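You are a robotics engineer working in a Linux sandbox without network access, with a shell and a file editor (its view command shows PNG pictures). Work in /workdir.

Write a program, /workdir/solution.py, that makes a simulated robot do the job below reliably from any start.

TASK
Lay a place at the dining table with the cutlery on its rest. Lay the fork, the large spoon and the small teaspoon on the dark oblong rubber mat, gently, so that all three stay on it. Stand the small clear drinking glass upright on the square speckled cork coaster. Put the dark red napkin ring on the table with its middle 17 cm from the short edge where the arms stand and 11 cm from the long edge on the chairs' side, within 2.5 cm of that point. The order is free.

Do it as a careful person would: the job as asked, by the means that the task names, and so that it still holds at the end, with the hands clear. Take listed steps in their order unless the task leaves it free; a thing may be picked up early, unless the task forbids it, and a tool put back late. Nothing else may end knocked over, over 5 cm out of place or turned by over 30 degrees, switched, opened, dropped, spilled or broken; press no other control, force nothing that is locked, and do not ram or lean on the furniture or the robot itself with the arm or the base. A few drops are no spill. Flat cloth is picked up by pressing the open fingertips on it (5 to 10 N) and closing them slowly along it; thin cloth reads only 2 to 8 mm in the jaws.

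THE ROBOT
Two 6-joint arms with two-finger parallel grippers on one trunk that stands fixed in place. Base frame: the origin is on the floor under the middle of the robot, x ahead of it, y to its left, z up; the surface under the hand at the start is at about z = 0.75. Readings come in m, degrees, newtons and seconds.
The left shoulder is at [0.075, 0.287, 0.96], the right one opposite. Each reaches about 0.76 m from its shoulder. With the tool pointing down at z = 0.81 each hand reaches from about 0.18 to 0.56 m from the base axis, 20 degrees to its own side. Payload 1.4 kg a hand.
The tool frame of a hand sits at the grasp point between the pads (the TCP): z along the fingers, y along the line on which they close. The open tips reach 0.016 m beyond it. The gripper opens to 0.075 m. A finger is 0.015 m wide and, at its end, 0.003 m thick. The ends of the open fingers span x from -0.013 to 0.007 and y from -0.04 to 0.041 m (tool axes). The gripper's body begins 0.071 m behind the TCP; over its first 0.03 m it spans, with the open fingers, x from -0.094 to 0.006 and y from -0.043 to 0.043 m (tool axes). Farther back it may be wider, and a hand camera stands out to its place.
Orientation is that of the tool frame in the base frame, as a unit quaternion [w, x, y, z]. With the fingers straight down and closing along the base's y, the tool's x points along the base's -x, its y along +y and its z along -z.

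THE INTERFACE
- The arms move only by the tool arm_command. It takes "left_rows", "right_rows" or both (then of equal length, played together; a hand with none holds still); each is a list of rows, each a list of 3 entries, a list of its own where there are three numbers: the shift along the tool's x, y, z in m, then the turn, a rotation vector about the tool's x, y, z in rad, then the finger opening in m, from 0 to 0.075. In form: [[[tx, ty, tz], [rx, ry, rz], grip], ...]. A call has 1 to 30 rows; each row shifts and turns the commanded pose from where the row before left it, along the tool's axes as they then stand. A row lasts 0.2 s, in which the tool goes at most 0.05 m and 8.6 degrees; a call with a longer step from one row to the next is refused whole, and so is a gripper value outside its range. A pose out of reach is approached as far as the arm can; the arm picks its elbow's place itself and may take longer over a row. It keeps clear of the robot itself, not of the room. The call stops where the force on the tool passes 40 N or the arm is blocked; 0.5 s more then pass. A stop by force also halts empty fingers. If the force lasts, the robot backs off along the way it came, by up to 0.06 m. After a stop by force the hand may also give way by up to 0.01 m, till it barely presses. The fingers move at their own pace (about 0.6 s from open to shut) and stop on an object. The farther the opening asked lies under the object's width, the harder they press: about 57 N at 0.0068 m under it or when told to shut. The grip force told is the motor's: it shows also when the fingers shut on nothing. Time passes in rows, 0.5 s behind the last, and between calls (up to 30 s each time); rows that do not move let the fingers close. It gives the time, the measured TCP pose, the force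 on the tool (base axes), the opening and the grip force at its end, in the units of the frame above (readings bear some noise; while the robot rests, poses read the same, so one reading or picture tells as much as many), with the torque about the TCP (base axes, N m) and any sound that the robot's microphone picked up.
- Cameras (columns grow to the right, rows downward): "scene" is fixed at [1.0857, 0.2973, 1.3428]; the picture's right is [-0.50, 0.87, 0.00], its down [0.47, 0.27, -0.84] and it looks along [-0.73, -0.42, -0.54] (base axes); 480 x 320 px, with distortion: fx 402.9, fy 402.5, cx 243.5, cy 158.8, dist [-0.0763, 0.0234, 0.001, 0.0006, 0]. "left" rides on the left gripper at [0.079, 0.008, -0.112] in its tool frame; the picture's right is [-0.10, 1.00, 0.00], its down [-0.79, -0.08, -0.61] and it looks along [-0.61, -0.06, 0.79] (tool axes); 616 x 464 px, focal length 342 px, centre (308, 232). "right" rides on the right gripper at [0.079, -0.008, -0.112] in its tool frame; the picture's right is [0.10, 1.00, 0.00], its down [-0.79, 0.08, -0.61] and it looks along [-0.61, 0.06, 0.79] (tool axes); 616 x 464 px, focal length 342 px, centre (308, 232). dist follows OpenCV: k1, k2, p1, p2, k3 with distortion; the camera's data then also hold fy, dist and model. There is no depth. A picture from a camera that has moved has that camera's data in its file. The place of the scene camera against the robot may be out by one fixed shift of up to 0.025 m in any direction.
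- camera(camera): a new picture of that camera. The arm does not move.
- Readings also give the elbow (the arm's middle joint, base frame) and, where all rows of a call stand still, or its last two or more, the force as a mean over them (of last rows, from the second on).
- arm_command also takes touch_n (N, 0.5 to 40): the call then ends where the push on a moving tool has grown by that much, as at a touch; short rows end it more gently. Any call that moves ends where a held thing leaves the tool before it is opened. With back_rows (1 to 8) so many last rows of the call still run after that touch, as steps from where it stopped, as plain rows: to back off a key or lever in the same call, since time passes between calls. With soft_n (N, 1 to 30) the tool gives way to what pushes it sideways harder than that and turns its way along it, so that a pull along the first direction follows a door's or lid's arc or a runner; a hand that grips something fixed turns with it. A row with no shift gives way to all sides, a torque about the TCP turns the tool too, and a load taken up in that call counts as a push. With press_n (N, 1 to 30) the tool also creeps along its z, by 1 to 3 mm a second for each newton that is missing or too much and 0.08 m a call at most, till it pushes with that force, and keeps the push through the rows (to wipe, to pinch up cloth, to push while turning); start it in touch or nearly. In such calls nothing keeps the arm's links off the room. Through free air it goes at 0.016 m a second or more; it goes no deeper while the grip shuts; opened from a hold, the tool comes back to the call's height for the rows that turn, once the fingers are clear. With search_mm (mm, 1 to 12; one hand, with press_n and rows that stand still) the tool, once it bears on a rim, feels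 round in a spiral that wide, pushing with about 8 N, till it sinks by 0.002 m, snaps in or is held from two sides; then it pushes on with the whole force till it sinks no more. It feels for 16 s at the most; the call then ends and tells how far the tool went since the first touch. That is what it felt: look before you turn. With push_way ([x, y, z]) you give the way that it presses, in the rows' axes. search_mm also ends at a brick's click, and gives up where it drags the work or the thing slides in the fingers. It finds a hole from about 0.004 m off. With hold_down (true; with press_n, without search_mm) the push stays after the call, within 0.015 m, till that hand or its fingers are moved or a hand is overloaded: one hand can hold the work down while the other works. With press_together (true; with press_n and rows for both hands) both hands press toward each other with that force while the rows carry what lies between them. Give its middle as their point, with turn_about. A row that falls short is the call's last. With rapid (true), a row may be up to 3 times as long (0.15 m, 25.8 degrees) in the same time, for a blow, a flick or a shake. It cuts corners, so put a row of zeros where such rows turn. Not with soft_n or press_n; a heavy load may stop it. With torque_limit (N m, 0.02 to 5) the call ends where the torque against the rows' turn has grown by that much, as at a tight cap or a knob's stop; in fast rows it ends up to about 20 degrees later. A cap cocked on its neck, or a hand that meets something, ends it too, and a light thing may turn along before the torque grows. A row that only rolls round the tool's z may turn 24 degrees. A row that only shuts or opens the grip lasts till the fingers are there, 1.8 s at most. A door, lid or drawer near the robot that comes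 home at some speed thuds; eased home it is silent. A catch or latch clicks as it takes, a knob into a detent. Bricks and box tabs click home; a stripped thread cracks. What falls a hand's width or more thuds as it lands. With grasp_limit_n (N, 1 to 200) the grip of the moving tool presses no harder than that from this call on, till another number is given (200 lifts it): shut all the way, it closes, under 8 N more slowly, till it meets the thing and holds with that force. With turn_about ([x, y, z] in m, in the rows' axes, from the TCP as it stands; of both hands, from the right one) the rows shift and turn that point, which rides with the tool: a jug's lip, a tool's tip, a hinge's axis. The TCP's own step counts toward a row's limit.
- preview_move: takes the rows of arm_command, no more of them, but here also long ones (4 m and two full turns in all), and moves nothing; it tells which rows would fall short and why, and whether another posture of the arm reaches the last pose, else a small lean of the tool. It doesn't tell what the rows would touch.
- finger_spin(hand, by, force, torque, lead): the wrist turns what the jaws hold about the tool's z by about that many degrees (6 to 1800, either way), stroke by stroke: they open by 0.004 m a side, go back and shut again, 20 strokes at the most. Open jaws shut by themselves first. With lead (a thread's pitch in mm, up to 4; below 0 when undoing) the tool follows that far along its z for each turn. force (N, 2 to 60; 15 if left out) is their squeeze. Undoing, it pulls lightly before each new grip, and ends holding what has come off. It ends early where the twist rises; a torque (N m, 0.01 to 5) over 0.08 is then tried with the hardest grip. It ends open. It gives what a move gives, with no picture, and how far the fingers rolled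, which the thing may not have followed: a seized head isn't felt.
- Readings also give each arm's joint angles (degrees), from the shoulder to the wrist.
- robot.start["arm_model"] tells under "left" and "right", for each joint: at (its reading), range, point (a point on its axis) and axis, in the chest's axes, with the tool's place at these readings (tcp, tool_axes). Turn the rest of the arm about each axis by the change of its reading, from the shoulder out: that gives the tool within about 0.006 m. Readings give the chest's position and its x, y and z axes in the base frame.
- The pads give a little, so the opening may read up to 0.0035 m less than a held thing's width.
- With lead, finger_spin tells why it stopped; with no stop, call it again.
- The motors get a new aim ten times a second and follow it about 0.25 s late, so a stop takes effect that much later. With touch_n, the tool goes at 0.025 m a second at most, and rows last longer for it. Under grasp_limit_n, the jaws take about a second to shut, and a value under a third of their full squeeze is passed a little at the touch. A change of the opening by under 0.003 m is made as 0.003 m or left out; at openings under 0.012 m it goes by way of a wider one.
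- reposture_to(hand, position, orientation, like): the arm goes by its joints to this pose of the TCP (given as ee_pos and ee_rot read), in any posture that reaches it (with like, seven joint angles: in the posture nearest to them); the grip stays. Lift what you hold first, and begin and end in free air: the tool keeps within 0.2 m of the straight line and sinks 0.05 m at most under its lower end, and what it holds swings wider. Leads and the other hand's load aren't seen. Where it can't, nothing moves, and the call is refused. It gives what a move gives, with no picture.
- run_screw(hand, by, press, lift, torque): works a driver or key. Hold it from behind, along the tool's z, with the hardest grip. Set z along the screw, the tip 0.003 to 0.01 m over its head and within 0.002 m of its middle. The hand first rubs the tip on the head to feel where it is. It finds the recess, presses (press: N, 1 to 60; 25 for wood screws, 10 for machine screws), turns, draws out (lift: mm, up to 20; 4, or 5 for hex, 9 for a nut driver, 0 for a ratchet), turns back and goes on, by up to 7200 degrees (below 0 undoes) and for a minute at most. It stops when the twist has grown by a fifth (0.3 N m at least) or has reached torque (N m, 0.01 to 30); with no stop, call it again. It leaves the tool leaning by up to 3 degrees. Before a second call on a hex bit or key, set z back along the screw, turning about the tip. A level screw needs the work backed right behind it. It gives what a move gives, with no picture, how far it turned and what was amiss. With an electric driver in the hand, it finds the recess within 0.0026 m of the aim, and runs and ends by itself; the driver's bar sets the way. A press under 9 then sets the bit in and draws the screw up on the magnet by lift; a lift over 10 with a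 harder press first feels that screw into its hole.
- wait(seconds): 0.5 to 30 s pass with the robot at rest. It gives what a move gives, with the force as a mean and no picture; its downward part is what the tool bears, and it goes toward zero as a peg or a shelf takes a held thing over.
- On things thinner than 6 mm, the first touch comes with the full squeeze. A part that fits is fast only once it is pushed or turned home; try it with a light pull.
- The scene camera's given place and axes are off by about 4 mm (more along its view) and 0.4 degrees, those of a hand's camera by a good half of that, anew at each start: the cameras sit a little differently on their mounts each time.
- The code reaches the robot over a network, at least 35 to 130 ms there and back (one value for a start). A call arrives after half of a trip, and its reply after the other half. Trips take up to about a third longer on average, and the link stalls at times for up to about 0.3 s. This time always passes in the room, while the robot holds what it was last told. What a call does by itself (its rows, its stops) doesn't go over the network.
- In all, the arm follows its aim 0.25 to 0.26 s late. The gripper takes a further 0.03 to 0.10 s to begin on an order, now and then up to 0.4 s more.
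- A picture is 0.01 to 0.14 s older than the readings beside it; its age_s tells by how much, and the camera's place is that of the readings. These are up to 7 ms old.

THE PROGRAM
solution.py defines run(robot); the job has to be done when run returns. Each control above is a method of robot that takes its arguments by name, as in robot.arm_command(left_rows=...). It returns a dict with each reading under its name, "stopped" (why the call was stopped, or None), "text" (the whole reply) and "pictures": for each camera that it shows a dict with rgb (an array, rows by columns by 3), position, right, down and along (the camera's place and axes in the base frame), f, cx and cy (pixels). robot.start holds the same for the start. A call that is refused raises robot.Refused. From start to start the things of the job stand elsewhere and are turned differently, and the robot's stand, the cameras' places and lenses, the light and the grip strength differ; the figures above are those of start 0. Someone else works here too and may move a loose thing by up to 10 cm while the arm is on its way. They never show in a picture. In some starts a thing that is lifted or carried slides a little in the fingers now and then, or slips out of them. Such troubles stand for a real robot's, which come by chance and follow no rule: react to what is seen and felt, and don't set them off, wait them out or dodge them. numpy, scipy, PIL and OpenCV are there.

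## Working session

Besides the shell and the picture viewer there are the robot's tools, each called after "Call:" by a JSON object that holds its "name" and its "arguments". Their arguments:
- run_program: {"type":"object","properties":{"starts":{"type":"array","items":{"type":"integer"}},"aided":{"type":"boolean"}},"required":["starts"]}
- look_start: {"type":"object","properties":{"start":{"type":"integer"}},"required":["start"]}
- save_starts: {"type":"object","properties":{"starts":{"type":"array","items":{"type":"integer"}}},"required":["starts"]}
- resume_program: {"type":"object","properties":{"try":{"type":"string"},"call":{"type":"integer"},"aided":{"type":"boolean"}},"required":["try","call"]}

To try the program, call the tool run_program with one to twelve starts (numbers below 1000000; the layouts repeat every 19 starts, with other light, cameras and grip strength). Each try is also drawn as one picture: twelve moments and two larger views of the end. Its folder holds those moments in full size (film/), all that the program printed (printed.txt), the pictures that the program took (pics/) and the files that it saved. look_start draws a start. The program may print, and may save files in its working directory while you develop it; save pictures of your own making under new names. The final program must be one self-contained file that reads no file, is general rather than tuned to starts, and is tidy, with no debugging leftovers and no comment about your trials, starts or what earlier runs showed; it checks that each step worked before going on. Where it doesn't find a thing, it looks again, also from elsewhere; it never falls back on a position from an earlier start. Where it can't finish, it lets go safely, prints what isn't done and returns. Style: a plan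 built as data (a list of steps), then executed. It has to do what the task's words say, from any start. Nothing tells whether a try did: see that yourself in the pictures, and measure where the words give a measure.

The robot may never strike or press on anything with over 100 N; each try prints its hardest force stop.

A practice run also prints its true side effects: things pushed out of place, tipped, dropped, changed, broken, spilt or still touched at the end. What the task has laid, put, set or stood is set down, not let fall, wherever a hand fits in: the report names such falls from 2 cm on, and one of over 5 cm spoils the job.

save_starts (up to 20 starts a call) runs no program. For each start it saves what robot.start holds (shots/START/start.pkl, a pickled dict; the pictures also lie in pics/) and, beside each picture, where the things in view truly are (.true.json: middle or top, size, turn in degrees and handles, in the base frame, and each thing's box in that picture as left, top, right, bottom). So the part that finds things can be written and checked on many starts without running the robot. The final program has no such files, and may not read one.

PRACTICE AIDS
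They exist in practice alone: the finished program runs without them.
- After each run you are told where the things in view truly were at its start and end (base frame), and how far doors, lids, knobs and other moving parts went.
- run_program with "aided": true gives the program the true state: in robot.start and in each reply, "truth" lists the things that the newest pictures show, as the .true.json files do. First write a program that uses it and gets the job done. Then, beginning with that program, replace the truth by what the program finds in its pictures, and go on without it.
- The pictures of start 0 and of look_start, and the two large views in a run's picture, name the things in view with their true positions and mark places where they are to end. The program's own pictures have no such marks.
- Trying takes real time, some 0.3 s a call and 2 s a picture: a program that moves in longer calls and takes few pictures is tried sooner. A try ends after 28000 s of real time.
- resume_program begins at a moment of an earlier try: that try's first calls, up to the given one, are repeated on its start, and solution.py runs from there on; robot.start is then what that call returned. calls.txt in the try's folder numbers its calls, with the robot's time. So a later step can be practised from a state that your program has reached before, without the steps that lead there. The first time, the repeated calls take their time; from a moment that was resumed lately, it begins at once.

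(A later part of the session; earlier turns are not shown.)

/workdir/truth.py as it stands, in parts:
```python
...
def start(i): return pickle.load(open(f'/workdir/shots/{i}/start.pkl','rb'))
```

View /workdir/v/hands0.png

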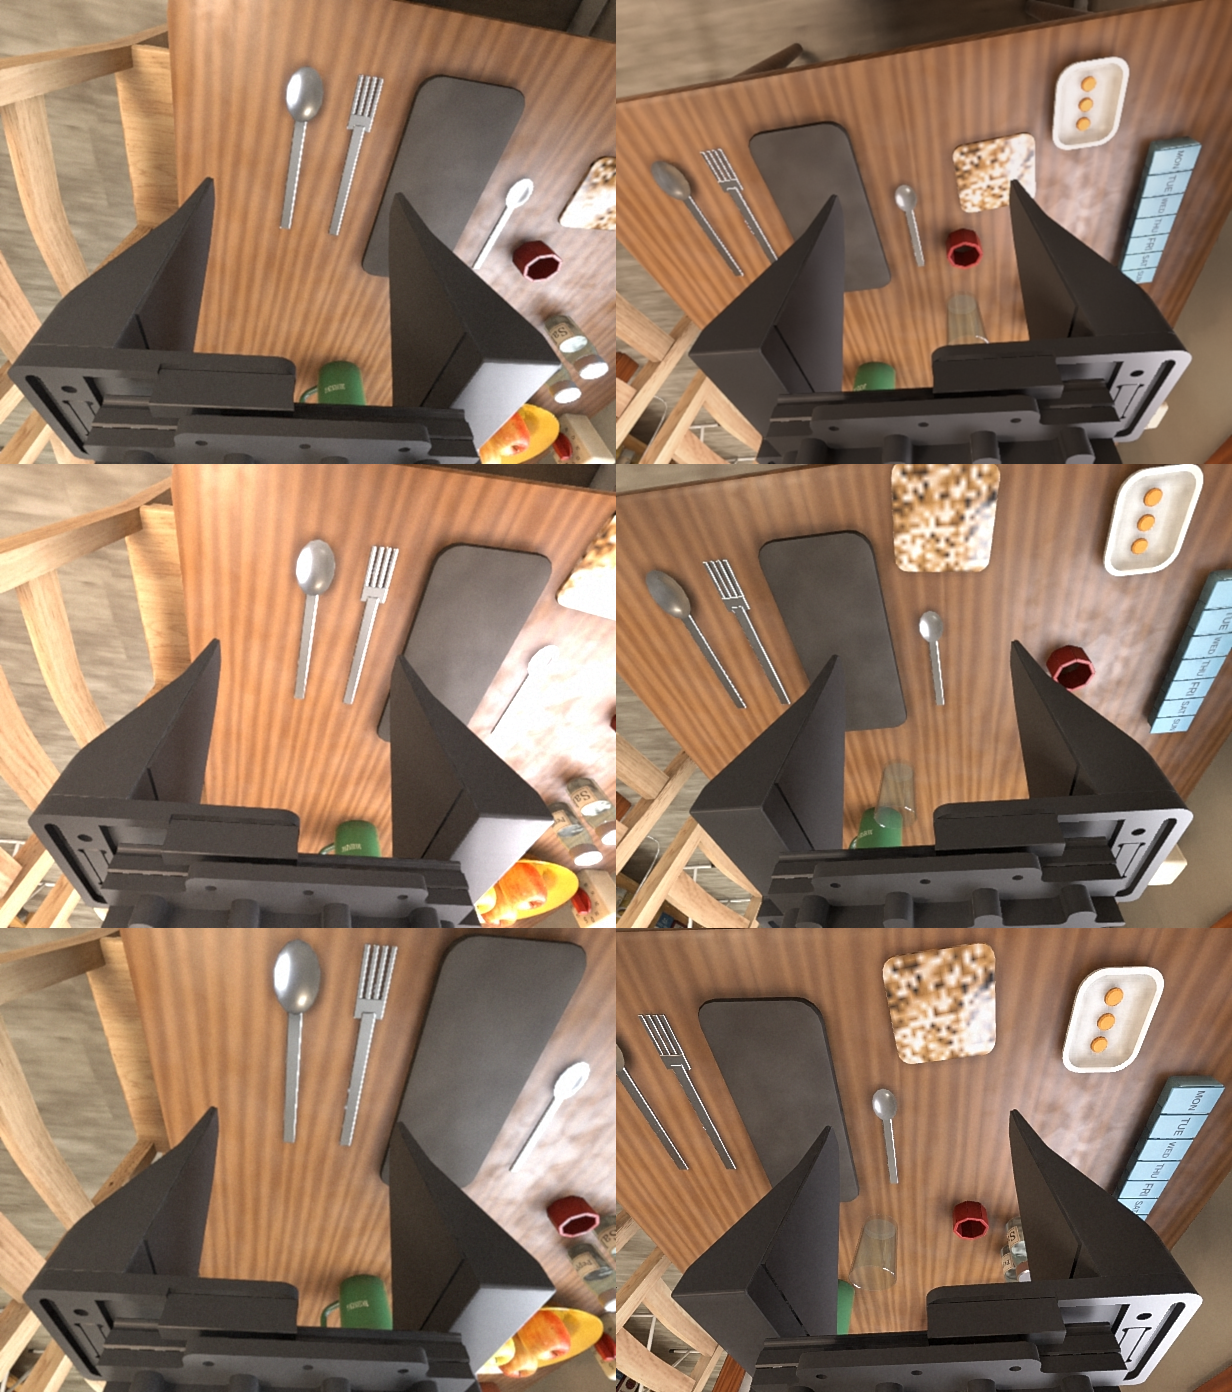

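View /workdir/v/hands1.png

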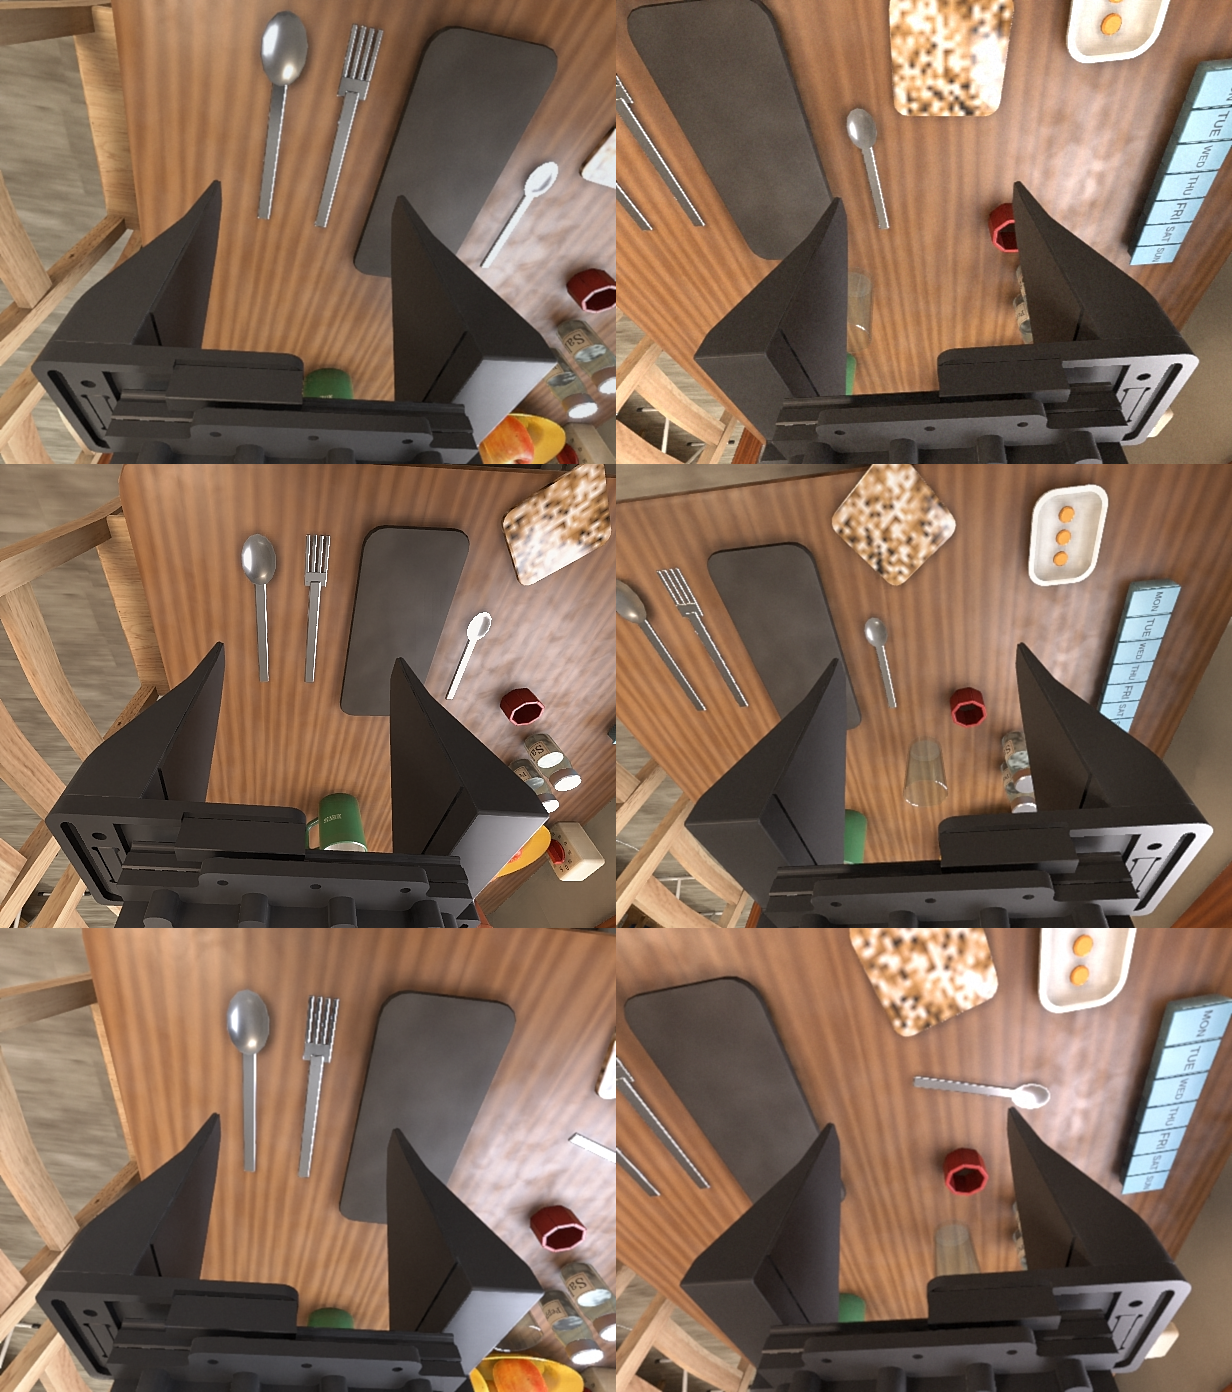

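```bash
cd /workdir; cat > solution.py <<'E'
import numpy as np, time
def run(robot):
    print([a for a in dir(robot) if not a.startswith('__')])
    def show(tag,r):
        print('=====',tag, list(r.keys()), list(r.get('pictures',{}).keys()))
        print(r['text'])
    z=[[0,0,0],[0,0,0],0.075]
    show('zero',robot.arm_command(left_rows=[z]*2))
    show('up',robot.arm_command(left_rows=[[[0,0,-0.02],[0,0,0],0.075]]*3))
    show('zero',robot.arm_command(left_rows=[z]*2))
    show('fw',robot.arm_command(left_rows=[[[-0.03,0,0],[0,0,0],0.075]]*5))
    r=robot.arm_command(left_rows=[z]*2); print(r['left_ee_pos'],r['left_ee_rot'])
    r=robot.arm_command(left_rows=[z]*2); print(r['left_ee_pos'],r['left_ee_rot'])
    r=robot.arm_command(left_rows=[[[0.03,0,0],[0,0,0],0.075]]*5); print(r['left_ee_pos'],r['left_ee_rot'])
    r=robot.arm_command(left_rows=[[[0,0,0.02],[0,0,0],0.075]]*3); print(r['left_ee_pos'],r['left_ee_rot'])
    show('prev',robot.preview_move(left_rows=[[[-0.2,0,0],[0,0,0],0.075],[[-0.25,0,0],[0,0,0],0.075]]))
    show('prev',robot.preview_move(left_rows=[[[-0.1,0,0],[0,0,0],0.075]]))
    show('cam',robot.camera(camera='left'))
    show('wait',robot.wait(seconds=0.5))
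    r=robot.arm_command(left_rows=[[[0,0,0],[0,0,0],0.0]]*3); show('shut',r)
    robot.camera(camera='left')
E
```

```text
(no output)
```

Call:
{"name": "run_program", "arguments": {"starts": [0], "aided": true}}

```text
start 0: the program ran to its end; ended at 12 s after 14 calls; force stops 0; side effects: none; picture: runs/002_start0/film.png
truly, at the start (base frame, m): table fork middle [0.4, -0.12, 0.752], turned -180.0 degrees; drip mat middle [0.42, -0.02, 0.756], turned 90.0 degrees; table spoon middle [0.4, -0.18, 0.753], turned 180.0 degrees; teaspoon middle [0.45, 0.08, 0.752], turned 180.0 degrees; napkin ring middle [0.412, 0.16, 0.765], turned 121.0 degrees; left table setting top [0.57, -0.13, 0.75], turned 90.0 degrees; juice glass middle [0.673, 0.066, 0.793], turned -29.0 degrees; coaster middle [0.305, 0.144, 0.753], turned 134.0 degrees; vitamin tablet middle [0.3, 0.28, 0.757], turned 0.0 degrees; vitamin tablet middle [0.32, 0.28, 0.757], turned 0.0 degrees; vitamin dish middle [0.32, 0.28, 0.757], turned 0.0 degrees; vitamin tablet middle [0.34, 0.28, 0.757], turned 0.0 degrees; mon lid middle [0.39, 0.376, 0.772], turned to -0.0 degrees (shut 0.0, open 110.0); tue lid middle [0.42, 0.376, 0.772], turned to -0.0 degrees (shut 0.0, open 110.0); wed lid middle [0.45, 0.376, 0.772], turned to -0.0 degrees (shut 0.0, open 110.0); salt shaker middle [0.6, 0.25, 0.792], turned 0.0 degrees
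truly, at the end (base frame, m): table fork middle [0.4, -0.12, 0.752], turned -180.0 degrees; drip mat middle [0.42, -0.02, 0.756], turned 90.0 degrees; table spoon middle [0.4, -0.18, 0.753], turned 180.0 degrees; teaspoon middle [0.45, 0.08, 0.752], turned 180.0 degrees; napkin ring middle [0.412, 0.16, 0.765], turned 121.0 degrees; left table setting top [0.57, -0.13, 0.75], turned 90.0 degrees; juice glass middle [0.673, 0.066, 0.793], turned -29.0 degrees; coaster middle [0.305, 0.144, 0.753], turned 134.0 degrees; vitamin tablet middle [0.3, 0.28, 0.757], turned 0.0 degrees; vitamin tablet middle [0.32, 0.28, 0.757], turned 0.0 degrees; vitamin dish middle [0.32, 0.28, 0.757], turned 0.0 degrees; vitamin tablet middle [0.34, 0.28, 0.757], turned 0.0 degrees; mon lid middle [0.39, 0.376, 0.772], turned to -0.0 degrees (shut 0.0, open 110.0)
truly, parts that move: mon lid turns from 0 (shut) to 110 (open) degrees: -0 at the start, -0 to -0 on the way, -0 at the end; tue lid turns from 0 (shut) to 110 (open) degrees: -0 at the start, -0 to -0 on the way, -0 at the end; wed lid turns from 0 (shut) to 110 (open) degrees: -0 at the start, -0 to -0 on the way, -0 at the end
stopped', 'text', 't', 'left_ee_pos', 'left_ee_rot', 'left_ft_force', 'left_mean force', 'left_wrist_torque', 'left_grip_width', 'left_finger_force', 'left_joint angles', 'left_elbow', 'right_ee_pos', 'right_ee_rot', 'right_ft_force', 'right_mean force', 'right_wrist_torque', 'right_grip_width', 'right_finger_force', 'right_joint angles', 'right_elbow', 'chest position', 'chest axes', 'truth', 'pictures'] []
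t: 10.2
left_ee_pos: [0.1223, 0.0854, 0.9673]
left_ee_rot: [0.002, -0.002, 1.0, 0.0]
left_ft_force: [0.5, -3.1, 2.1]
left_mean force: [0.25, -2.05, 1.41]
left_wrist_torque: [-0.01, 0.04, 0.02]
left_grip_width: 0.075
left_finger_force: 0.0
left_joint angles: [63.8, -7.1, 0.0, 114.1, 73.0, 90.2, 64.0]
left_elbow: [0.0539, 0.3108, 1.2221]
right_ee_pos: [0.2985, -0.1493, 0.9893]
right_ee_rot: [0.001, 0.0, 1.0, 0.004]
right_ft_force: [-0.6, -0.3, 0.1]
right_mean force: [0.12, -0.32, 0.03]
right_wrist_torque: [0.01, -0.02, -0.02]
right_grip_width: 0.075
right_finger_force: 0.1
right_joint angles: [27.9, 10.2, 0.0, 91.3, 78.2, 89.6, 27.9]
right_elbow: [0.1191, -0.269, 1.2201]
chest position: [0.0, -0.0001, 0.96]
chest axes: [[1.0, 0.0, 0.0], [0.0, 1.0, 0.0], [0.0, 0.0, 1.0]]
===== shut ['stopped', 'text', 't', 'left_ee_pos', 'left_ee_rot', 'left_ft_force', 'left_mean force', 'left_wrist_torque', 'left_grip_width', 'left_finger_force', 'left_joint angles', 'left_elbow', 'right_ee_pos', 'right_ee_rot', 'right_ft_force', 'right_mean force', 'right_wrist_torque', 'right_grip_width', 'right_finger_force', 'right_joint angles', 'right_elbow', "left joints allow a turn about the tool's z of", 'chest position', 'chest axes', 'truth', 'pictures'] []
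t: 11.9
left_ee_pos: [0.1233, 0.0868, 0.9656]
left_ee_rot: [0.004, -0.002, 1.0, 0.0]
left_ft_force: [1.1, -2.4, 1.5]
left_mean force: [0.17, -2.61, 1.09]
left_wrist_torque: [0.05, -0.01, 0.03]
left_grip_width: 0.0
left_finger_force: 43.6
left_joint angles: [63.6, -7.4, 0.0, 114.8, 72.4, 90.4, 63.8]
left_elbow: [0.0539, 0.313, 1.222]
right_ee_pos: [0.2985, -0.1493, 0.9892]
right_ee_rot: [0.001, 0.0, 1.0, 0.004]
right_ft_force: [0.1, 0.2, 0.9]
right_mean force: [0.03, -0.13, 0.2]
right_wrist_torque: [0.04, -0.01, 0.0]
right_grip_width: 0.075
right_finger_force: 0.1
right_joint angles: [27.9, 10.2, 0.0, 91.3, 78.2, 89.6, 27.9]
right_elbow: [0.1191, -0.269, 1.2201]
left joints allow a turn about the tool's z of: [200.0, -50.0]
chest position: [0.0, -0.0001, 0.96]
chest axes: [[1.0, 0.0, 0.0], [0.0, 1.0, 0.0], [0.0, 0.0, 1.0]]
```

```bash
cd /workdir; ls -R runs/002_start0; cat runs/002_start0/calls.txt; grep -v "^right_\|^chest" runs/002_start0/printed.txt | cut -c1-400
```

```text
runs/002_start0:
calls.txt
film
film.png
pics
printed.txt
solution.py

runs/002_start0/film:
00_0s.png
01_0s.png
02_5s.png
03_5s.png
04_5s.png
05_5s.png
06_12s.png
07_12s.png
08_12s.png
09_12s.png
10_12s.png
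11_12s.png

runs/002_start0/pics:
000_left.json
000_left.png
000_right.json
000_right.png
000_scene.json
000_scene.png
012_left.json
012_left.png
016_left.json
016_left.png
1 1.5 s arm_command
2 2.5 s arm_command
3 3.4 s arm_command
4 4.2 s arm_command
5 5.2 s arm_command
6 6.2 s arm_command
7 7.7 s arm_command
8 8.9 s arm_command
9 9.0 s preview_move
10 9.0 s preview_move
11 9.1 s camera
12 10.2 s wait
13 11.9 s arm_command
14 12.0 s camera
['Refused', '_answer', '_n', 'start']
===== zero ['stopped', 'text', 't', 'left_ee_pos', 'left_ee_rot', 'left_ft_force', 'left_mean force', 'left_wrist_torque', 'left_grip_width', 'left_finger_force', 'left_joint angles', 'left_elbow', 'right_ee_pos', 'right_ee_rot', 'right_ft_force', 'right_mean force', 'right_wrist_torque', 'right_grip_width', 'right_finger_force', 'right_joint angles', 'right_elbow', "left joints allow a turn about
t: 1.5
left_ee_pos: [0.2612, 0.0866, 0.9949]
left_ee_rot: [0.003, -0.001, 1.0, 0.003]
left_ft_force: [0.5, -0.1, 0.9]
left_mean force: [0.13, 0.01, 0.25]
left_wrist_torque: [0.0, 0.03, 0.03]
left_grip_width: 0.075
left_finger_force: 0.0
left_joint angles: [41.3, 11.5, 0.0, 88.5, 79.9, 90.5, 41.4]
left_elbow: [0.115, 0.2521, 1.2189]
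left joints allow a turn about the tool's z of: [170.0, -70.0]
===== up ['stopped', 'text', 't', 'left_ee_pos', 'left_ee_rot', 'left_ft_force', 'left_wrist_torque', 'left_grip_width', 'left_finger_force', 'left_joint angles', 'left_elbow', 'left hand out of reach, approached as far as the arm can', 'right_ee_pos', 'right_ee_rot', 'right_ft_force', 'right_wrist_torque', 'right_grip_width', 'right_finger_force', 'right_joint angles', 'right_elbow', "left joints
t: 2.5
left_ee_pos: [0.2605, 0.0884, 1.0289]
left_ee_rot: [0.005, -0.002, 1.0, 0.001]
left_ft_force: [-4.5, 3.5, -3.5]
left_wrist_torque: [-0.05, -0.04, 0.01]
left_grip_width: 0.075
left_finger_force: 0.1
left_joint angles: [41.1, 12.0, 0.0, 80.0, 87.6, 90.5, 41.3]
left_elbow: [0.1161, 0.251, 1.218]
left hand out of reach, approached as far as the arm can: row 2 (row 2: joint 4 at its end (1 is at the shoulder); short by 0.005 m and 0.0 degrees)
left joints allow a turn about the tool's z of: [20.0, -70.0]
===== zero ['stopped', 'text', 't', 'left_ee_pos', 'left_ee_rot', 'left_ft_force', 'left_mean force', 'left_wrist_torque', 'left_grip_width', 'left_finger_force', 'left_joint angles', 'left_elbow', 'right_ee_pos', 'right_ee_rot', 'right_ft_force', 'right_mean force', 'right_wrist_torque', 'right_grip_width', 'right_finger_force', 'right_joint angles', 'right_elbow', "left joints allow a turn about
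t: 3.4
left_ee_pos: [0.2602, 0.0876, 1.029]
left_ee_rot: [0.006, -0.001, 1.0, 0.001]
left_ft_force: [-0.8, 1.2, -1.7]
left_mean force: [-1.61, 1.98, -1.6]
left_wrist_torque: [0.02, -0.01, -0.06]
left_grip_width: 0.075
left_finger_force: 0.2
left_joint angles: [41.2, 12.0, 0.0, 80.0, 87.6, 90.5, 41.3]
left_elbow: [0.1161, 0.251, 1.218]
left joints allow a turn about the tool's z of: [20.0, -70.0]
===== fw ['stopped', 'text', 't', 'left_ee_pos', 'left_ee_rot', 'left_ft_force', 'left_wrist_torque', 'left_grip_width', 'left_finger_force', 'left_joint angles', 'left_elbow', 'left hand out of reach, approached as far as the arm can', 'right_ee_pos', 'right_ee_rot', 'right_ft_force', 'right_wrist_torque', 'right_grip_width', 'right_finger_force', 'right_joint angles', 'right_elbow', "left joints
t: 4.2
left_ee_pos: [0.2699, 0.0856, 1.0279]
left_ee_rot: [0.007, -0.001, 1.0, 0.0]
left_ft_force: [-3.3, 1.6, -1.5]
left_wrist_torque: [-0.02, -0.02, 0.01]
left_grip_width: 0.075
left_finger_force: 0.1
left_joint angles: [40.4, 13.8, 0.0, 77.9, 87.7, 90.5, 40.5]
left_elbow: [0.1229, 0.246, 1.2159]
left hand out of reach, approached as far as the arm can: row 1 (row 1: joint 4 at its end (1 is at the shoulder); short by 0.02 m and 0.0 degrees)
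left joints allow a turn about the tool's z of: [20.0, -80.0]
[0.27, 0.0856, 1.0279] [0.007, -0.001, 1.0, 0.0]
[0.27, 0.0856, 1.0279] [0.007, -0.001, 1.0, 0.0]
[0.1226, 0.0853, 1.0261] [0.003, 0.0, 1.0, -0.002]
[0.1221, 0.0852, 0.9673] [0.002, -0.001, 1.0, 0.0]
===== prev ['stopped', 'text', 'left hand would fall short', 'truth', 'pictures'] []
left hand would fall short: row 2 (row 2: joint 4 at its end (1 is at the shoulder); short by 0.161 m and 0.0 degrees; no clear posture reaches the last pose from here)
===== prev ['stopped', 'text', 'every row is in reach', 'truth', 'pictures'] []
every row is in reach
===== cam ['stopped', 'text', 'taken', 'truth', 'pictures'] ['left']
taken
===== wait ['stopped', 'text', 't', 'left_ee_pos', 'left_ee_rot', 'left_ft_force', 'left_mean force', 'left_wrist_torque', 'left_grip_width', 'left_finger_force', 'left_joint angles', 'left_elbow', 'right_ee_pos', 'right_ee_rot', 'right_ft_force', 'right_mean force', 'right_wrist_torque', 'right_grip_width', 'right_finger_force', 'right_joint angles', 'right_elbow', 'chest position', 'chest axes',
t: 10.2
left_ee_pos: [0.1223, 0.0854, 0.9673]
left_ee_rot: [0.002, -0.002, 1.0, 0.0]
left_ft_force: [0.5, -3.1, 2.1]
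left_mean force: [0.25, -2.05, 1.41]
left_wrist_torque: [-0.01, 0.04, 0.02]
left_grip_width: 0.075
left_finger_force: 0.0
left_joint angles: [63.8, -7.1, 0.0, 114.1, 73.0, 90.2, 64.0]
left_elbow: [0.0539, 0.3108, 1.2221]
===== shut ['stopped', 'text', 't', 'left_ee_pos', 'left_ee_rot', 'left_ft_force', 'left_mean force', 'left_wrist_torque', 'left_grip_width', 'left_finger_force', 'left_joint angles', 'left_elbow', 'right_ee_pos', 'right_ee_rot', 'right_ft_force', 'right_mean force', 'right_wrist_torque', 'right_grip_width', 'right_finger_force', 'right_joint angles', 'right_elbow', "left joints allow a turn about
t: 11.9
left_ee_pos: [0.1233, 0.0868, 0.9656]
left_ee_rot: [0.004, -0.002, 1.0, 0.0]
left_ft_force: [1.1, -2.4, 1.5]
left_mean force: [0.17, -2.61, 1.09]
left_wrist_torque: [0.05, -0.01, 0.03]
left_grip_width: 0.0
left_finger_force: 43.6
left_joint angles: [63.6, -7.4, 0.0, 114.8, 72.4, 90.4, 63.8]
left_elbow: [0.0539, 0.313, 1.222]
left joints allow a turn about the tool's z of: [200.0, -50.0]
```

```bash
cd /workdir; cat > kin0.py <<'E'
import numpy as np
from scipy.spatial.transform import Rotation as Rot
ACT=[0,1,3,4,5,6]
class Kin:
    def __init__(s,start,side):
        m=start['arm_model'][side]
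        s.at=np.radians(np.array(m['at'])[ACT]); s.rng=np.radians(np.array(m['range'])[ACT])
        s.pt=np.array(m['point'])[ACT]+np.array(start['chest position']); s.ax=np.array(m['axis'])[ACT]
        s.ax/=np.linalg.norm(s.ax,axis=1)[:,None]
        s.p0=np.array(m['tcp'])+np.array(start['chest position']); s.R0=Rot.from_matrix(np.array(m['tool_axes']).T).as_matrix()
    def fk(s,q,jac=False):
        R=np.eye(3);t=np.zeros(3);A=[];P=[]
        for a,p,d in zip(s.ax,s.pt,q-s.at):
            A.append(R@a);P.append(R@p+t)
            Rj=Rot.from_rotvec(a*d).as_matrix()
            t=R@(p-Rj@p)+t; R=R@Rj
        p=R@s.p0+t; Rt=R@s.R0
        if jac:
            A=np.array(A);P=np.array(P)
            return p,Rt,np.vstack([np.cross(A,p-P).T,A.T]),P
        return p,Rt
    def ik(s,p,R,q=None):
        q=s.at.copy() if q is None else q.copy()
        for i in range(60):
            pp,RR,J,_=s.fk(q,True)
            e=np.r_[p-pp,0.2*Rot.from_matrix(R@RR.T).as_rotvec()]; J=J*np.r_[1,1,1,.2,.2,.2][:,None]
            if np.linalg.norm(e)<1e-5: return q
            dq=J.T@np.linalg.solve(J@J.T+1e-4*np.eye(6),e)
            q=np.clip(q+dq*min(1,0.3/np.abs(dq).max()),s.rng[:,0],s.rng[:,1])
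        return None
def quat(q): return Rot.from_quat([q[1],q[2],q[3],q[0]]).as_matrix()
DOWN=np.diag([-1.,1,-1])
def ori(yaw,tilt=0): return Rot.from_euler('z',yaw,degrees=True).as_matrix()@Rot.from_euler('y',-tilt,degrees=True).as_matrix()@DOWN
E
python3 -c "
from kin0 import *; from truth import *
np.set_printoptions(precision=4,suppress=True,linewidth=150)
s=start(0)
for side in ('left','right'):
  k=Kin(s,side)
  for i in range(1,6):
    s2=start(i); q=np.radians(np.array(s2[side+'_joint angles'])[ACT]); p,R=k.fk(q)
    print(side,p-s2[side+'_ee_pos'],np.degrees(Rot.from_matrix(R@quat(s2[side+'_ee_rot']).T).as_rotvec()))
    pic=s2['pictures'][side]; Rt=quat(s2[side+'_ee_rot'])
    print('    cam',Rt.T@(pic['position']-s2[side+'_ee_pos']),Rt.T@pic['right'],Rt.T@pic['along'],pic['f'],pic['cx'],pic['cy'])
k=Kin(s,'left')
for tilt in (-30,-15,0,15,30,45,55):
  for z in (0.77,0.82,0.88,0.94,1.0,1.06):
    ok=[r for r in np.arange(0.1,0.75,0.01) if k.ik(np.array([0.06+r,0.3,z]),ori(0,tilt),np.radians([0,20,90,60,90,0])) is not None]
    print(tilt,z,(round(min(ok),2),round(max(ok),2)) if ok else None,end=' | ')
  print()
"
```

```text
left [0.0001 0.     0.0002] [ 0.0368 -0.0756  0.1326]
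    cam [ 0.0789  0.0074 -0.1122] [-0.0975  0.9953 -0.0006] [-0.6086 -0.0592  0.7912] 342.2 308.0 232.0
left [-0.0003  0.0001 -0.0002] [0.0025 0.1465 0.0324]
    cam [ 0.0791  0.007  -0.112 ] [-0.0989  0.9951  0.0003] [-0.6089 -0.0607  0.7909] 342.2 308.0 232.0
left [ 0.     -0.0003 -0.0003] [0.0905 0.0679 0.0572]
    cam [ 0.0786  0.0071 -0.1119] [-0.0961  0.9954  0.0001] [-0.6081 -0.0588  0.7917] 342.2 308.0 232.0
left [-0.0001 -0.0004  0.0004] [-0.0638 -0.1177 -0.0825]
    cam [ 0.0799  0.0087 -0.1121] [-0.0981  0.9952  0.0017] [-0.6095 -0.0614  0.7905] 342.2 308.0 232.0
left [ 0.0003 -0.0003 -0.0002] [ 0.0251 -0.0226  0.0326]
    cam [ 0.0787  0.0068 -0.1119] [-0.0959  0.9954  0.0004] [-0.6098 -0.0591  0.7903] 342.2 308.0 232.0
right [0.     0.     0.0002] [0.076  0.0088 0.0231]
    cam [ 0.0796 -0.008  -0.1115] [ 0.0962  0.9954 -0.0014] [-0.6063  0.0596  0.7929] 342.2 308.0 232.0
right [ 0.0001 -0.      0.0002] [0.0376 0.0535 0.0063]
    cam [ 0.0795 -0.008  -0.1112] [ 0.0949  0.9955 -0.0019] [-0.6097  0.0597  0.7904] 342.2 308.0 232.0
right [-0.0003 -0.      0.0001] [ 0.0659 -0.0691  0.0051]
    cam [ 0.0798 -0.0078 -0.1113] [ 0.0973  0.9953 -0.    ] [-0.609   0.0597  0.7911] 342.2 308.0 232.0
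right [0.0001 0.0001 0.    ] [0.0652 0.016  0.0066]
    cam [ 0.0792 -0.0077 -0.1114] [0.0982 0.9951 0.0009] [-0.6077  0.0592  0.7919] 342.2 308.0 232.0
right [ 0.0002 -0.      0.0004] [ 0.0066 -0.0359 -0.0243]
    cam [ 0.0793 -0.008  -0.1111] [0.0986 0.9951 0.0017] [-0.6097  0.0591  0.7904] 342.2 308.0 232.0
-30 0.77 (np.float64(0.1), np.float64(0.35)) | -30 0.82 (np.float64(0.1), np.float64(0.33)) | -30 0.88 (np.float64(0.1), np.float64(0.28)) | -30 0.94 (np.float64(0.1), np.float64(0.19)) | -30 1.0 None | -30 1.06 None | 
-15 0.77 (np.float64(0.1), np.float64(0.42)) | -15 0.82 (np.float64(0.1), np.float64(0.41)) | -15 0.88 (np.float64(0.1), np.float64(0.38)) | -15 0.94 (np.float64(0.1), np.float64(0.32)) | -15 1.0 None | -15 1.06 None | 
0 0.77 (np.float64(0.1), np.float64(0.48)) | 0 0.82 (np.float64(0.1), np.float64(0.48)) | 0 0.88 (np.float64(0.1), np.float64(0.46)) | 0 0.94 (np.float64(0.1), np.float64(0.42)) | 0 1.0 (np.float64(0.1), np.float64(0.35)) | 0 1.06 None | 
15 0.77 (np.float64(0.11), np.float64(0.55)) | 15 0.82 (np.float64(0.1), np.float64(0.54)) | 15 0.88 (np.float64(0.1), np.float64(0.52)) | 15 0.94 (np.float64(0.1), np.float64(0.5)) | 15 1.0 (np.float64(0.1), np.float64(0.46)) | 15 1.06 (np.float64(0.14), np.float64(0.39)) | 
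30 0.77 (np.float64(0.18), np.float64(0.61)) | 30 0.82 (np.float64(0.1), np.float64(0.61)) | 30 0.88 (np.float64(0.1), np.float64(0.59)) | 30 0.94 (np.float64(0.1), np.float64(0.57)) | 30 1.0 (np.float64(0.1), np.float64(0.54)) | 30 1.06 (np.float64(0.1), np.float64(0.49)) | 
45 0.77 (np.float64(0.25), np.float64(0.67)) | 45 0.82 (np.float64(0.22), np.float64(0.67)) | 45 0.88 (np.float64(0.13), np.float64(0.66)) | 45 0.94 (np.float64(0.1), np.float64(0.64)) | 45 1.0 (np.float64(0.1), np.float64(0.61)) | 45 1.06 (np.float64(0.1), np.float64(0.57)) | 
55 0.77 (np.float64(0.28), np.float64(0.7)) | 55 0.82 (np.float64(0.27), np.float64(0.7)) | 55 0.88 (np.float64(0.17), np.float64(0.69)) | 55 0.94 (np.float64(0.14), np.float64(0.68)) | 55 1.0 (np.float64(0.1), np.float64(0.66)) | 55 1.06 (np.float64(0.1), np.float64(0.62)) | 
```

View /workdir/runs/002_start0/pics/016_left.png

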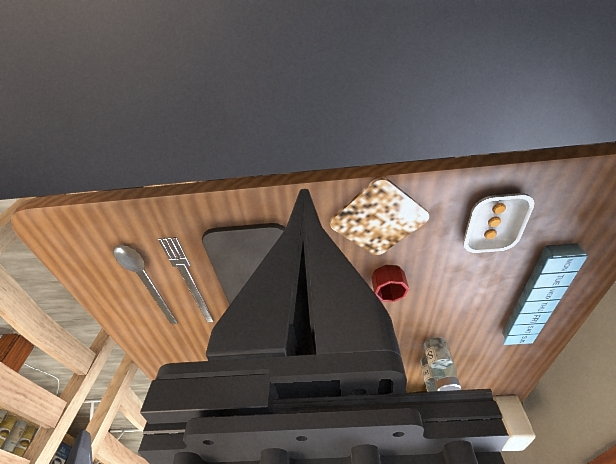

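```bash
cd /workdir; cat kin0.py > solution.py; cat >> solution.py <<'E'
import pickle
def run(robot):
    st={'r':robot.start}; log=[]
    cmd={s:(np.array(robot.start[s+'_ee_pos']),quat(robot.start[s+'_ee_rot'])) for s in ('left','right')}
    kin={s:Kin(robot.start,s) for s in cmd}
    def move(side,p,R,grip=0.075):
        p0,R0=cmd[side]; p=np.array(p,float)
        rv=Rot.from_matrix(R0.T@R).as_rotvec()
        n=int(max(1,np.ceil(np.linalg.norm(p-p0)/0.03),np.ceil(np.degrees(np.linalg.norm(rv))/7)))
        rows=[];Rc=R0
        for i in range(n):
            rows.append([list(Rc.T@(p-p0)/n),list(rv/n),grip]); Rc=Rc@Rot.from_rotvec(rv/n).as_matrix()
        r=robot.arm_command(**{side+'_rows':rows}); st['r']=r; cmd[side]=(p,R)
        Rm=quat(r[side+'_ee_rot'])
        print(side,np.round(p,3),'err mm',np.round((r[side+'_ee_pos']-p)*1000,1),'deg',np.round(np.degrees(Rot.from_matrix(Rm@R.T).as_rotvec()),1),r[side+'_ft_force'],r['stopped'],[ (k,v) for k,v in r.items() if 'reach' in k])
    def shot(side):
        r=robot.camera(camera=side)
        log.append(dict(side=side,pic=r['pictures'][side],truth=r.get('truth'),read={k:v for k,v in st['r'].items() if k.startswith(side)}))
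    move('right',[0.28,-0.33,0.98],ori(0))
    L=[(0.28,0.15,1.0,0,0),(0.28,0.05,1.0,0,0),(0.33,0.25,1.0,0,0),(0.40,0.15,0.97,0,0),(0.45,0.10,0.97,-20,15),(0.50,0.12,0.97,-20,25),(0.56,0.12,0.93,-20,40),(0.45,0.10,0.90,0,0),(0.40,0.10,0.88,30,0),(0.38,0.12,0.88,-60,0),(0.33,0.15,0.88,0,0),(0.38,0.0,0.88,-20,0),(0.40,-0.08,0.90,-45,20),(0.33,0.15,0.95,60,0),(0.33,0.15,0.95,-90,0),(0.28,0.15,1.0,0,0)]
    for side in ('left','right'):
        for x,y,z,yaw,tilt in L:
            if side=='right': y,yaw=-y,-yaw
            if kin[side].ik(np.array([x,y,z]),ori(yaw,tilt)) is None: print('skip',x,y,z); continue
            move(side,[x,y,z],ori(yaw,tilt)); shot(side)
        if side=='left':
            for i in range(6): move(side,cmd[side][0]+[0.002,0,0],ori(0))
            for i in range(6): move(side,cmd[side][0]-[0,0,0.002],ori(0))
            move('left',[0.28,0.33,0.98],ori(0))
    pickle.dump(dict(start=robot.start,log=log),open('survey.pkl','wb'))
E
```

```text
(no output)
```

Call:
{"name": "run_program", "arguments": {"starts": [0,6], "aided": true}}

```text
start 0: the program ran to its end; ended at 85 s after 78 calls; force stops 0; side effects: none; picture: runs/003_start0/film.png
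truly, at the start (base frame, m): table fork middle [0.4, -0.12, 0.752], turned -180.0 degrees; drip mat middle [0.42, -0.02, 0.756], turned 90.0 degrees; table spoon middle [0.4, -0.18, 0.753], turned 180.0 degrees; teaspoon middle [0.45, 0.08, 0.752], turned 180.0 degrees; napkin ring middle [0.412, 0.16, 0.765], turned 121.0 degrees; left table setting top [0.57, -0.13, 0.75], turned 90.0 degrees; juice glass middle [0.673, 0.066, 0.793], turned -29.0 degrees; coaster middle [0.305, 0.144, 0.753], turned 134.0 degrees; vitamin tablet middle [0.3, 0.28, 0.757], turned 0.0 degrees; vitamin tablet middle [0.32, 0.28, 0.757], turned 0.0 degrees; vitamin dish middle [0.32, 0.28, 0.757], turned 0.0 degrees; vitamin tablet middle [0.34, 0.28, 0.757], turned 0.0 degrees; mon lid middle [0.39, 0.376, 0.772], turned to -0.0 degrees (shut 0.0, open 110.0); tue lid middle [0.42, 0.376, 0.772], turned to -0.0 degrees (shut 0.0, open 110.0); wed lid middle [0.45, 0.376, 0.772], turned to -0.0 degrees (shut 0.0, open 110.0); salt shaker middle [0.6, 0.25, 0.792], turned 0.0 degrees
truly, at the end (base frame, m): table fork middle [0.4, -0.12, 0.752], turned -180.0 degrees; drip mat middle [0.42, -0.02, 0.756], turned 90.0 degrees; table spoon middle [0.4, -0.18, 0.753], turned 180.0 degrees; teaspoon middle [0.45, 0.08, 0.752], turned 180.0 degrees; napkin ring middle [0.412, 0.16, 0.765], turned 121.0 degrees; left table setting top [0.57, -0.13, 0.75], turned 90.0 degrees; juice glass middle [0.673, 0.066, 0.793], turned -29.0 degrees; coaster middle [0.305, 0.144, 0.753], turned 134.0 degrees; vitamin tablet middle [0.3, 0.28, 0.757], turned 0.0 degrees; vitamin tablet middle [0.32, 0.28, 0.757], turned 0.0 degrees; vitamin dish middle [0.32, 0.28, 0.757], turned 0.0 degrees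; vitamin tablet middle [0.34, 0.28, 0.757], turned 0.0 degrees; mon lid middle [0.39, 0.376, 0.772], turned to -0.0 degrees (shut 0.0, open 110.0); tue lid middle [0.42, 0.376, 0.772], turned to -0.0 degrees (shut 0.0, open 110.0); wed lid middle [0.45, 0.376, 0.772], turned to -0.0 degrees (shut 0.0, open 110.0); thu lid middle [0.48, 0.376, 0.772], turned to -0.0 degrees (shut 0.0, open 110.0)
truly, parts that move: mon lid turns from 0 (shut) to 110 (open) degrees: -0 at the start, -0 to -0 on the way, -0 at the end; tue lid turns from 0 (shut) to 110 (open) degrees: -0 at the start, -0 to -0 on the way, -0 at the end; wed lid turns from 0 (shut) to 110 (open) degrees: -0 at the start, -0 to -0 on the way, -0 at the end; thu lid turns from 0 (shut) to 110 (open) degrees: -0 at the start, -0 to -0 on the way, -0 at the end; fri lid turns from 0 (shut) to 110 (open) degrees: -0 at the start, -0 to -0 on the way, -0 at the end; sat lid turns from 0 (shut) to 110 (open) degrees: -0 at the start, -0 to -0 on the way, -0 at the end; sun lid turns from 0 (shut) to 110 (open) degrees: -0 at the start, -0 to -0 on the way, -0 at the end
.0, -1.8] None []
left [0.288 0.15  1.   ] err mm [-2.1 -1.1 -0.4] deg [-0.1 -0.2  0. ] [-4.4, 1.2, -3.0] None []
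left [0.29 0.15 1.  ] err mm [-1.9 -1.5 -0.4] deg [-0.1 -0.3  0. ] [-5.5, 1.6, -3.0] None []
left [0.292 0.15  1.   ] err mm [-1.8 -0.4 -0.5] deg [-0.1 -0.3  0. ] [-4.4, 0.5, -2.2] None []
left [0.292 0.15  0.998] err mm [-1.7 -0.5  1.4] deg [-0.1 -0.3  0. ] [-1.6, 0.0, 1.2] None []
left [0.292 0.15  0.996] err mm [-0.6 -1.1  3.2] deg [-0.2 -0.5  0. ] [-0.8, -0.7, 1.9] None []
left [0.292 0.15  0.994] err mm [-1.1 -0.7  2.3] deg [-0.2 -0.3  0. ] [-1.2, -1.1, 1.2] None []
left [0.292 0.15  0.992] err mm [-1.2 -0.4  2.7] deg [-0.1 -0.3  0. ] [0.7, -2.2, 1.9] None []
left [0.292 0.15  0.99 ] err mm [-1.5 -0.6  1.5] deg [-0.1 -0.2  0. ] [0.4, -1.8, 2.5] None []
left [0.292 0.15  0.988] err mm [-1.   0.   1.2] deg [-0.1 -0.2  0. ] [-0.2, -1.6, 1.8] None []
left [0.28 0.33 0.98] err mm [-0.3  1.6  1.1] deg [0.6 0.3 0.1] [1.3, -1.1, 0.2] None []
right [ 0.28 -0.15  1.  ] err mm [-0.8 -0.4 -0.2] deg [0.2 0.2 0.1] [-4.2, -3.8, -4.2] None []
right [ 0.28 -0.05  1.  ] err mm [-0.5  1.5  1. ] deg [ 0.5 -0.1  0.1] [-5.2, -5.7, -2.5] None []
right [ 0.33 -0.25  1.  ] err mm [-0.9  0.4 -1.9] deg [-0.2  0.5 -0.1] [-0.3, 0.5, -2.2] None []
right [ 0.4  -0.15  0.97] err mm [-1.6 -1.5 -0.9] deg [ 0.1 -0.5  0.1] [-6.8, -4.0, -3.1] None []
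right [ 0.45 -0.1   0.97] err mm [-3.7 -3.3  1.4] deg [ 0.   0.3 -0.4] [-0.6, -0.8, -0.2] None []
right [ 0.5  -0.12  0.97] err mm [-2.6 -0.4 -7.3] deg [-0.5  0.9 -0. ] [1.7, 1.0, 0.8] None []
right [ 0.56 -0.12  0.93] err mm [-3.3  1.  -2.3] deg [-0.2  0.2 -0.1] [6.6, 4.2, 2.2] None []
right [ 0.45 -0.1   0.9 ] err mm [ 2.4 -2.7  3.3] deg [-0.2 -0.5  0. ] [2.6, 0.2, 0.7] None []
right [ 0.4  -0.1   0.88] err mm [-0.2 -2.3 -4.4] deg [-0.3  0.6  0.1] [7.1, 2.0, 0.7] None []
right [ 0.38 -0.12  0.88] err mm [-1.4 -1.6 -4.2] deg [-0.5  0.6 -0.5] [-1.0, -0.8, -0.6] None []
right [ 0.33 -0.15  0.88] err mm [-2.3  0.1 -1.8] deg [-0.3  0.5  0.2] [6.1, 3.5, -0.4] None []
right [ 0.38 -0.    0.88] err mm [-0.8 -0.4  4.9] deg [ 0.4 -0.3 -0.3] [-8.4, -8.1, -2.8] None []
right [0.4  0.08 0.9 ] err mm [-0.8 -2.  -7.3] deg [-0.6  0.7 -0.7] [-0.4, -1.6, -0.6] None []
right [ 0.33 -0.15  0.95] err mm [ 1.   1.9 -3.1] deg [-0.2 -0.1  0.4] [5.4, 2.7, 1.8] None []
right [ 0.33 -0.15  0.95] err mm [ 0.6  0.1 -1.6] deg [-0.3  0.6 -0.4] [4.1, 2.0, 0.3] None []
right [ 0.28 -0.15  1.  ] err mm [-0.1  1.2 -1.8] deg [0.1 0.  0.6] [1.7, 2.2, 1.3] None []

start 6: the program ran to its end; ended at 91 s after 78 calls; force stops 0; side effects: none; picture: runs/003_start6/film.png
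truly, at the start (base frame, m): table fork middle [0.4, -0.07, 0.752], turned -180.0 degrees; drip mat middle [0.42, 0.03, 0.756], turned 90.0 degrees; table spoon middle [0.4, -0.13, 0.753], turned -180.0 degrees; teaspoon middle [0.427, 0.251, 0.752], turned 72.0 degrees; napkin ring middle [0.517, 0.224, 0.765], turned 159.0 degrees; left table setting top [0.57, -0.08, 0.75], turned 90.0 degrees; juice glass middle [0.633, 0.198, 0.793], turned -24.0 degrees; coaster middle [0.311, 0.215, 0.753], turned 105.0 degrees; vitamin tablet middle [0.34, 0.33, 0.757], turned 0.0 degrees; vitamin tablet middle [0.32, 0.33, 0.757], turned 0.0 degrees; vitamin dish middle [0.32, 0.33, 0.757], turned 0.0 degrees; mon lid middle [0.39, 0.427, 0.772], turned to -0.0 degrees (shut 0.0, open 110.0); tue lid middle [0.42, 0.427, 0.772], turned to -0.0 degrees (shut 0.0, open 110.0); wed lid middle [0.45, 0.427, 0.772], turned to -0.0 degrees (shut 0.0, open 110.0); salt shaker middle [0.6, 0.3, 0.792], turned 0.0 degrees; thu lid middle [0.48, 0.427, 0.772], turned to -0.0 degrees (shut 0.0, open 110.0)
truly, at the end (base frame, m): table fork middle [0.4, -0.07, 0.752], turned -180.0 degrees; drip mat middle [0.42, 0.03, 0.756], turned 90.0 degrees; table spoon middle [0.4, -0.13, 0.753], turned -180.0 degrees; teaspoon middle [0.427, 0.251, 0.752], turned 72.0 degrees; napkin ring middle [0.517, 0.224, 0.765], turned 159.0 degrees; left table setting top [0.57, -0.08, 0.75], turned 90.0 degrees; juice glass middle [0.633, 0.198, 0.793], turned -24.0 degrees; coaster middle [0.311, 0.215, 0.753], turned 105.0 degrees; vitamin tablet middle [0.3, 0.33, 0.757], turned 0.0 degrees; vitamin tablet middle [0.32, 0.33, 0.757], turned 0.0 degrees; vitamin dish middle [0.32, 0.33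, 0.757], turned 0.0 degrees; vitamin tablet middle [0.34, 0.33, 0.757], turned 0.0 degrees; mon lid middle [0.39, 0.427, 0.772], turned to -0.0 degrees (shut 0.0, open 110.0); tue lid middle [0.42, 0.427, 0.772], turned to -0.0 degrees (shut 0.0, open 110.0); wed lid middle [0.45, 0.427, 0.772], turned to -0.0 degrees (shut 0.0, open 110.0); thu lid middle [0.48, 0.427, 0.772], turned to -0.0 degrees (shut 0.0, open 110.0)
truly, parts that move: mon lid turns from 0 (shut) to 110 (open) degrees: -0 at the start, -0 to -0 on the way, -0 at the end; tue lid turns from 0 (shut) to 110 (open) degrees: -0 at the start, -0 to -0 on the way, -0 at the end; wed lid turns from 0 (shut) to 110 (open) degrees: -0 at the start, -0 to -0 on the way, -0 at the end; thu lid turns from 0 (shut) to 110 (open) degrees: -0 at the start, -0 to -0 on the way, -0 at the end; fri lid turns from 0 (shut) to 110 (open) degrees: -0 at the start, -0 to -0 on the way, -0 at the end; sat lid turns from 0 (shut) to 110 (open) degrees: -0 at the start, -0 to -0 on the way, -0 at the end; sun lid turns from 0 (shut) to 110 (open) degrees: -0 at the start, -0 to -0 on the way, -0 at the end
, -1.6] None []
left [0.288 0.15  1.   ] err mm [-2.3 -1.2 -0.1] deg [-0.2 -0.1  0. ] [-5.0, 2.2, -3.6] None []
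left [0.29 0.15 1.  ] err mm [-2.5 -0.6 -0.2] deg [-0.2 -0.1  0.1] [-3.2, 1.6, -2.5] None []
left [0.292 0.15  1.   ] err mm [-2.6 -1.   1.1] deg [-0.2 -0.1  0. ] [-4.6, 1.1, -2.6] None []
left [0.292 0.15  0.998] err mm [-2.2 -0.9  2.9] deg [-0.2 -0.2  0. ] [-2.6, -0.2, 0.0] None []
left [0.292 0.15  0.996] err mm [-1.4 -1.1  2.3] deg [-0.3 -0.3  0. ] [-1.9, -0.8, -0.2] None []
left [0.292 0.15  0.994] err mm [-1.2 -1.5  2.6] deg [-0.3 -0.5  0. ] [-0.1, -0.2, 1.8] None []
left [0.292 0.15  0.992] err mm [-1.  -1.3  2.3] deg [-0.3 -0.3  0. ] [-0.2, -0.1, 2.7] None []
left [0.292 0.15  0.99 ] err mm [-1.4 -1.2  3.1] deg [-0.3 -0.3  0. ] [-0.2, -1.7, 0.4] None []
left [0.292 0.15  0.988] err mm [-1.3 -1.3  3.1] deg [-0.3 -0.3  0. ] [1.5, -1.3, 1.9] None []
left [0.28 0.33 0.98] err mm [ 0.9 -1.5  1.2] deg [0.5 0.5 0.1] [4.4, 0.0, 2.1] None []
right [ 0.28 -0.15  1.  ] err mm [-2.  -0.5  2. ] deg [ 0.5 -0.2  0.1] [-3.4, -2.8, -2.9] None []
right [ 0.28 -0.05  1.  ] err mm [-0.9 -0.7  4.5] deg [ 0.8 -0.2  0.2] [-5.6, -7.0, -4.6] None []
right [ 0.33 -0.25  1.  ] err mm [ 1.2 -3.4 -1.7] deg [-0.1  0.3  0. ] [0.7, 0.1, -0.3] None []
right [ 0.4  -0.15  0.97] err mm [-0.8 -3.5  1. ] deg [ 0.5 -0.6  0.1] [-9.1, -4.1, -3.7] None []
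right [ 0.45 -0.1   0.97] err mm [-2.  -3.3  3.7] deg [ 0.1  0.1 -0.4] [-8.8, -4.3, -3.6] None []
right [ 0.5  -0.12  0.97] err mm [-2.4  0.  -3.6] deg [-0.4  0.8 -0. ] [9.6, 4.5, 2.8] None []
right [ 0.56 -0.12  0.93] err mm [-2.5 -0.1 -4. ] deg [-0.4  0.7 -0.1] [2.4, 1.0, 0.7] None []
right [ 0.45 -0.1   0.9 ] err mm [ 3.5 -2.1  2.3] deg [ 0.1 -0.8  0.2] [1.8, 0.1, -0.4] None []
right [ 0.4  -0.1   0.88] err mm [-1.  -2.2 -3.5] deg [-0.4  0.6  0.3] [5.7, 2.6, 0.3] None []
right [ 0.38 -0.12  0.88] err mm [-0.1 -1.1 -2.9] deg [-0.7  0.7 -0.5] [4.1, 2.7, 0.1] None []
right [ 0.33 -0.15  0.88] err mm [-1.7  0.3 -2.2] deg [-0.3  0.6  0.3] [-2.1, -0.5, -1.2] None []
right [ 0.38 -0.    0.88] err mm [ 0.4 -2.2  1.7] deg [ 0.4 -0.4 -0.7] [-8.2, -6.7, -1.5] None []
right [0.4  0.08 0.9 ] err mm [-1.1 -2.2 -7.8] deg [-1.   0.7 -0.6] [7.6, 8.2, 0.8] None []
right [ 0.33 -0.15  0.95] err mm [ 0.8  1.5 -2.7] deg [-0.3  0.   0.3] [3.3, 0.7, -0.2] None []
right [ 0.33 -0.15  0.95] err mm [-0.9 -0.3 -1.1] deg [-0.4  0.6 -0.6] [3.6, 3.1, 0.1] None []
right [ 0.28 -0.15  1.  ] err mm [ 0.   2.7 -1.6] deg [0.1 0.  0.3] [4.7, 4.3, 3.1] None []
```

```bash
cd /workdir; ls runs/003_start0 ; cat > mont.py <<'E'
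import cv2,numpy as np
def mont(ims,cols,path,scale=1.0,labels=None):
    ims=[cv2.resize(i,None,fx=scale,fy=scale,interpolation=cv2.INTER_AREA if scale<1 else cv2.INTER_LINEAR) if scale!=1 else i.copy() for i in ims]
    ims=[cv2.cvtColor(i,cv2.COLOR_GRAY2RGB) if i.ndim==2 else i for i in ims]
    h=max(i.shape[0] for i in ims);w=max(i.shape[1] for i in ims)
    rows=-(-len(ims)//cols); out=np.zeros((rows*h,cols*w,3),np.uint8)
    for k,i in enumerate(ims):
        i=np.ascontiguousarray(i); cv2.putText(i,str(labels[k] if labels is not None else k),(3,14),0,0.5,(255,255,0),1)
        out[k//cols*h:k//cols*h+i.shape[0],k%cols*w:k%cols*w+i.shape[1]]=i
    cv2.imwrite(path,out[...,::-1])
E
python3 -c "
import pickle; from mont import *
d=pickle.load(open('runs/003_start0/survey.pkl','rb'))
mont([e['pic']['rgb'] for e in d['log'][:12]],3,'v/a.png',0.8)
"
```

```text
calls.txt
film
film.png
pics
printed.txt
solution.py
survey.pkl
```

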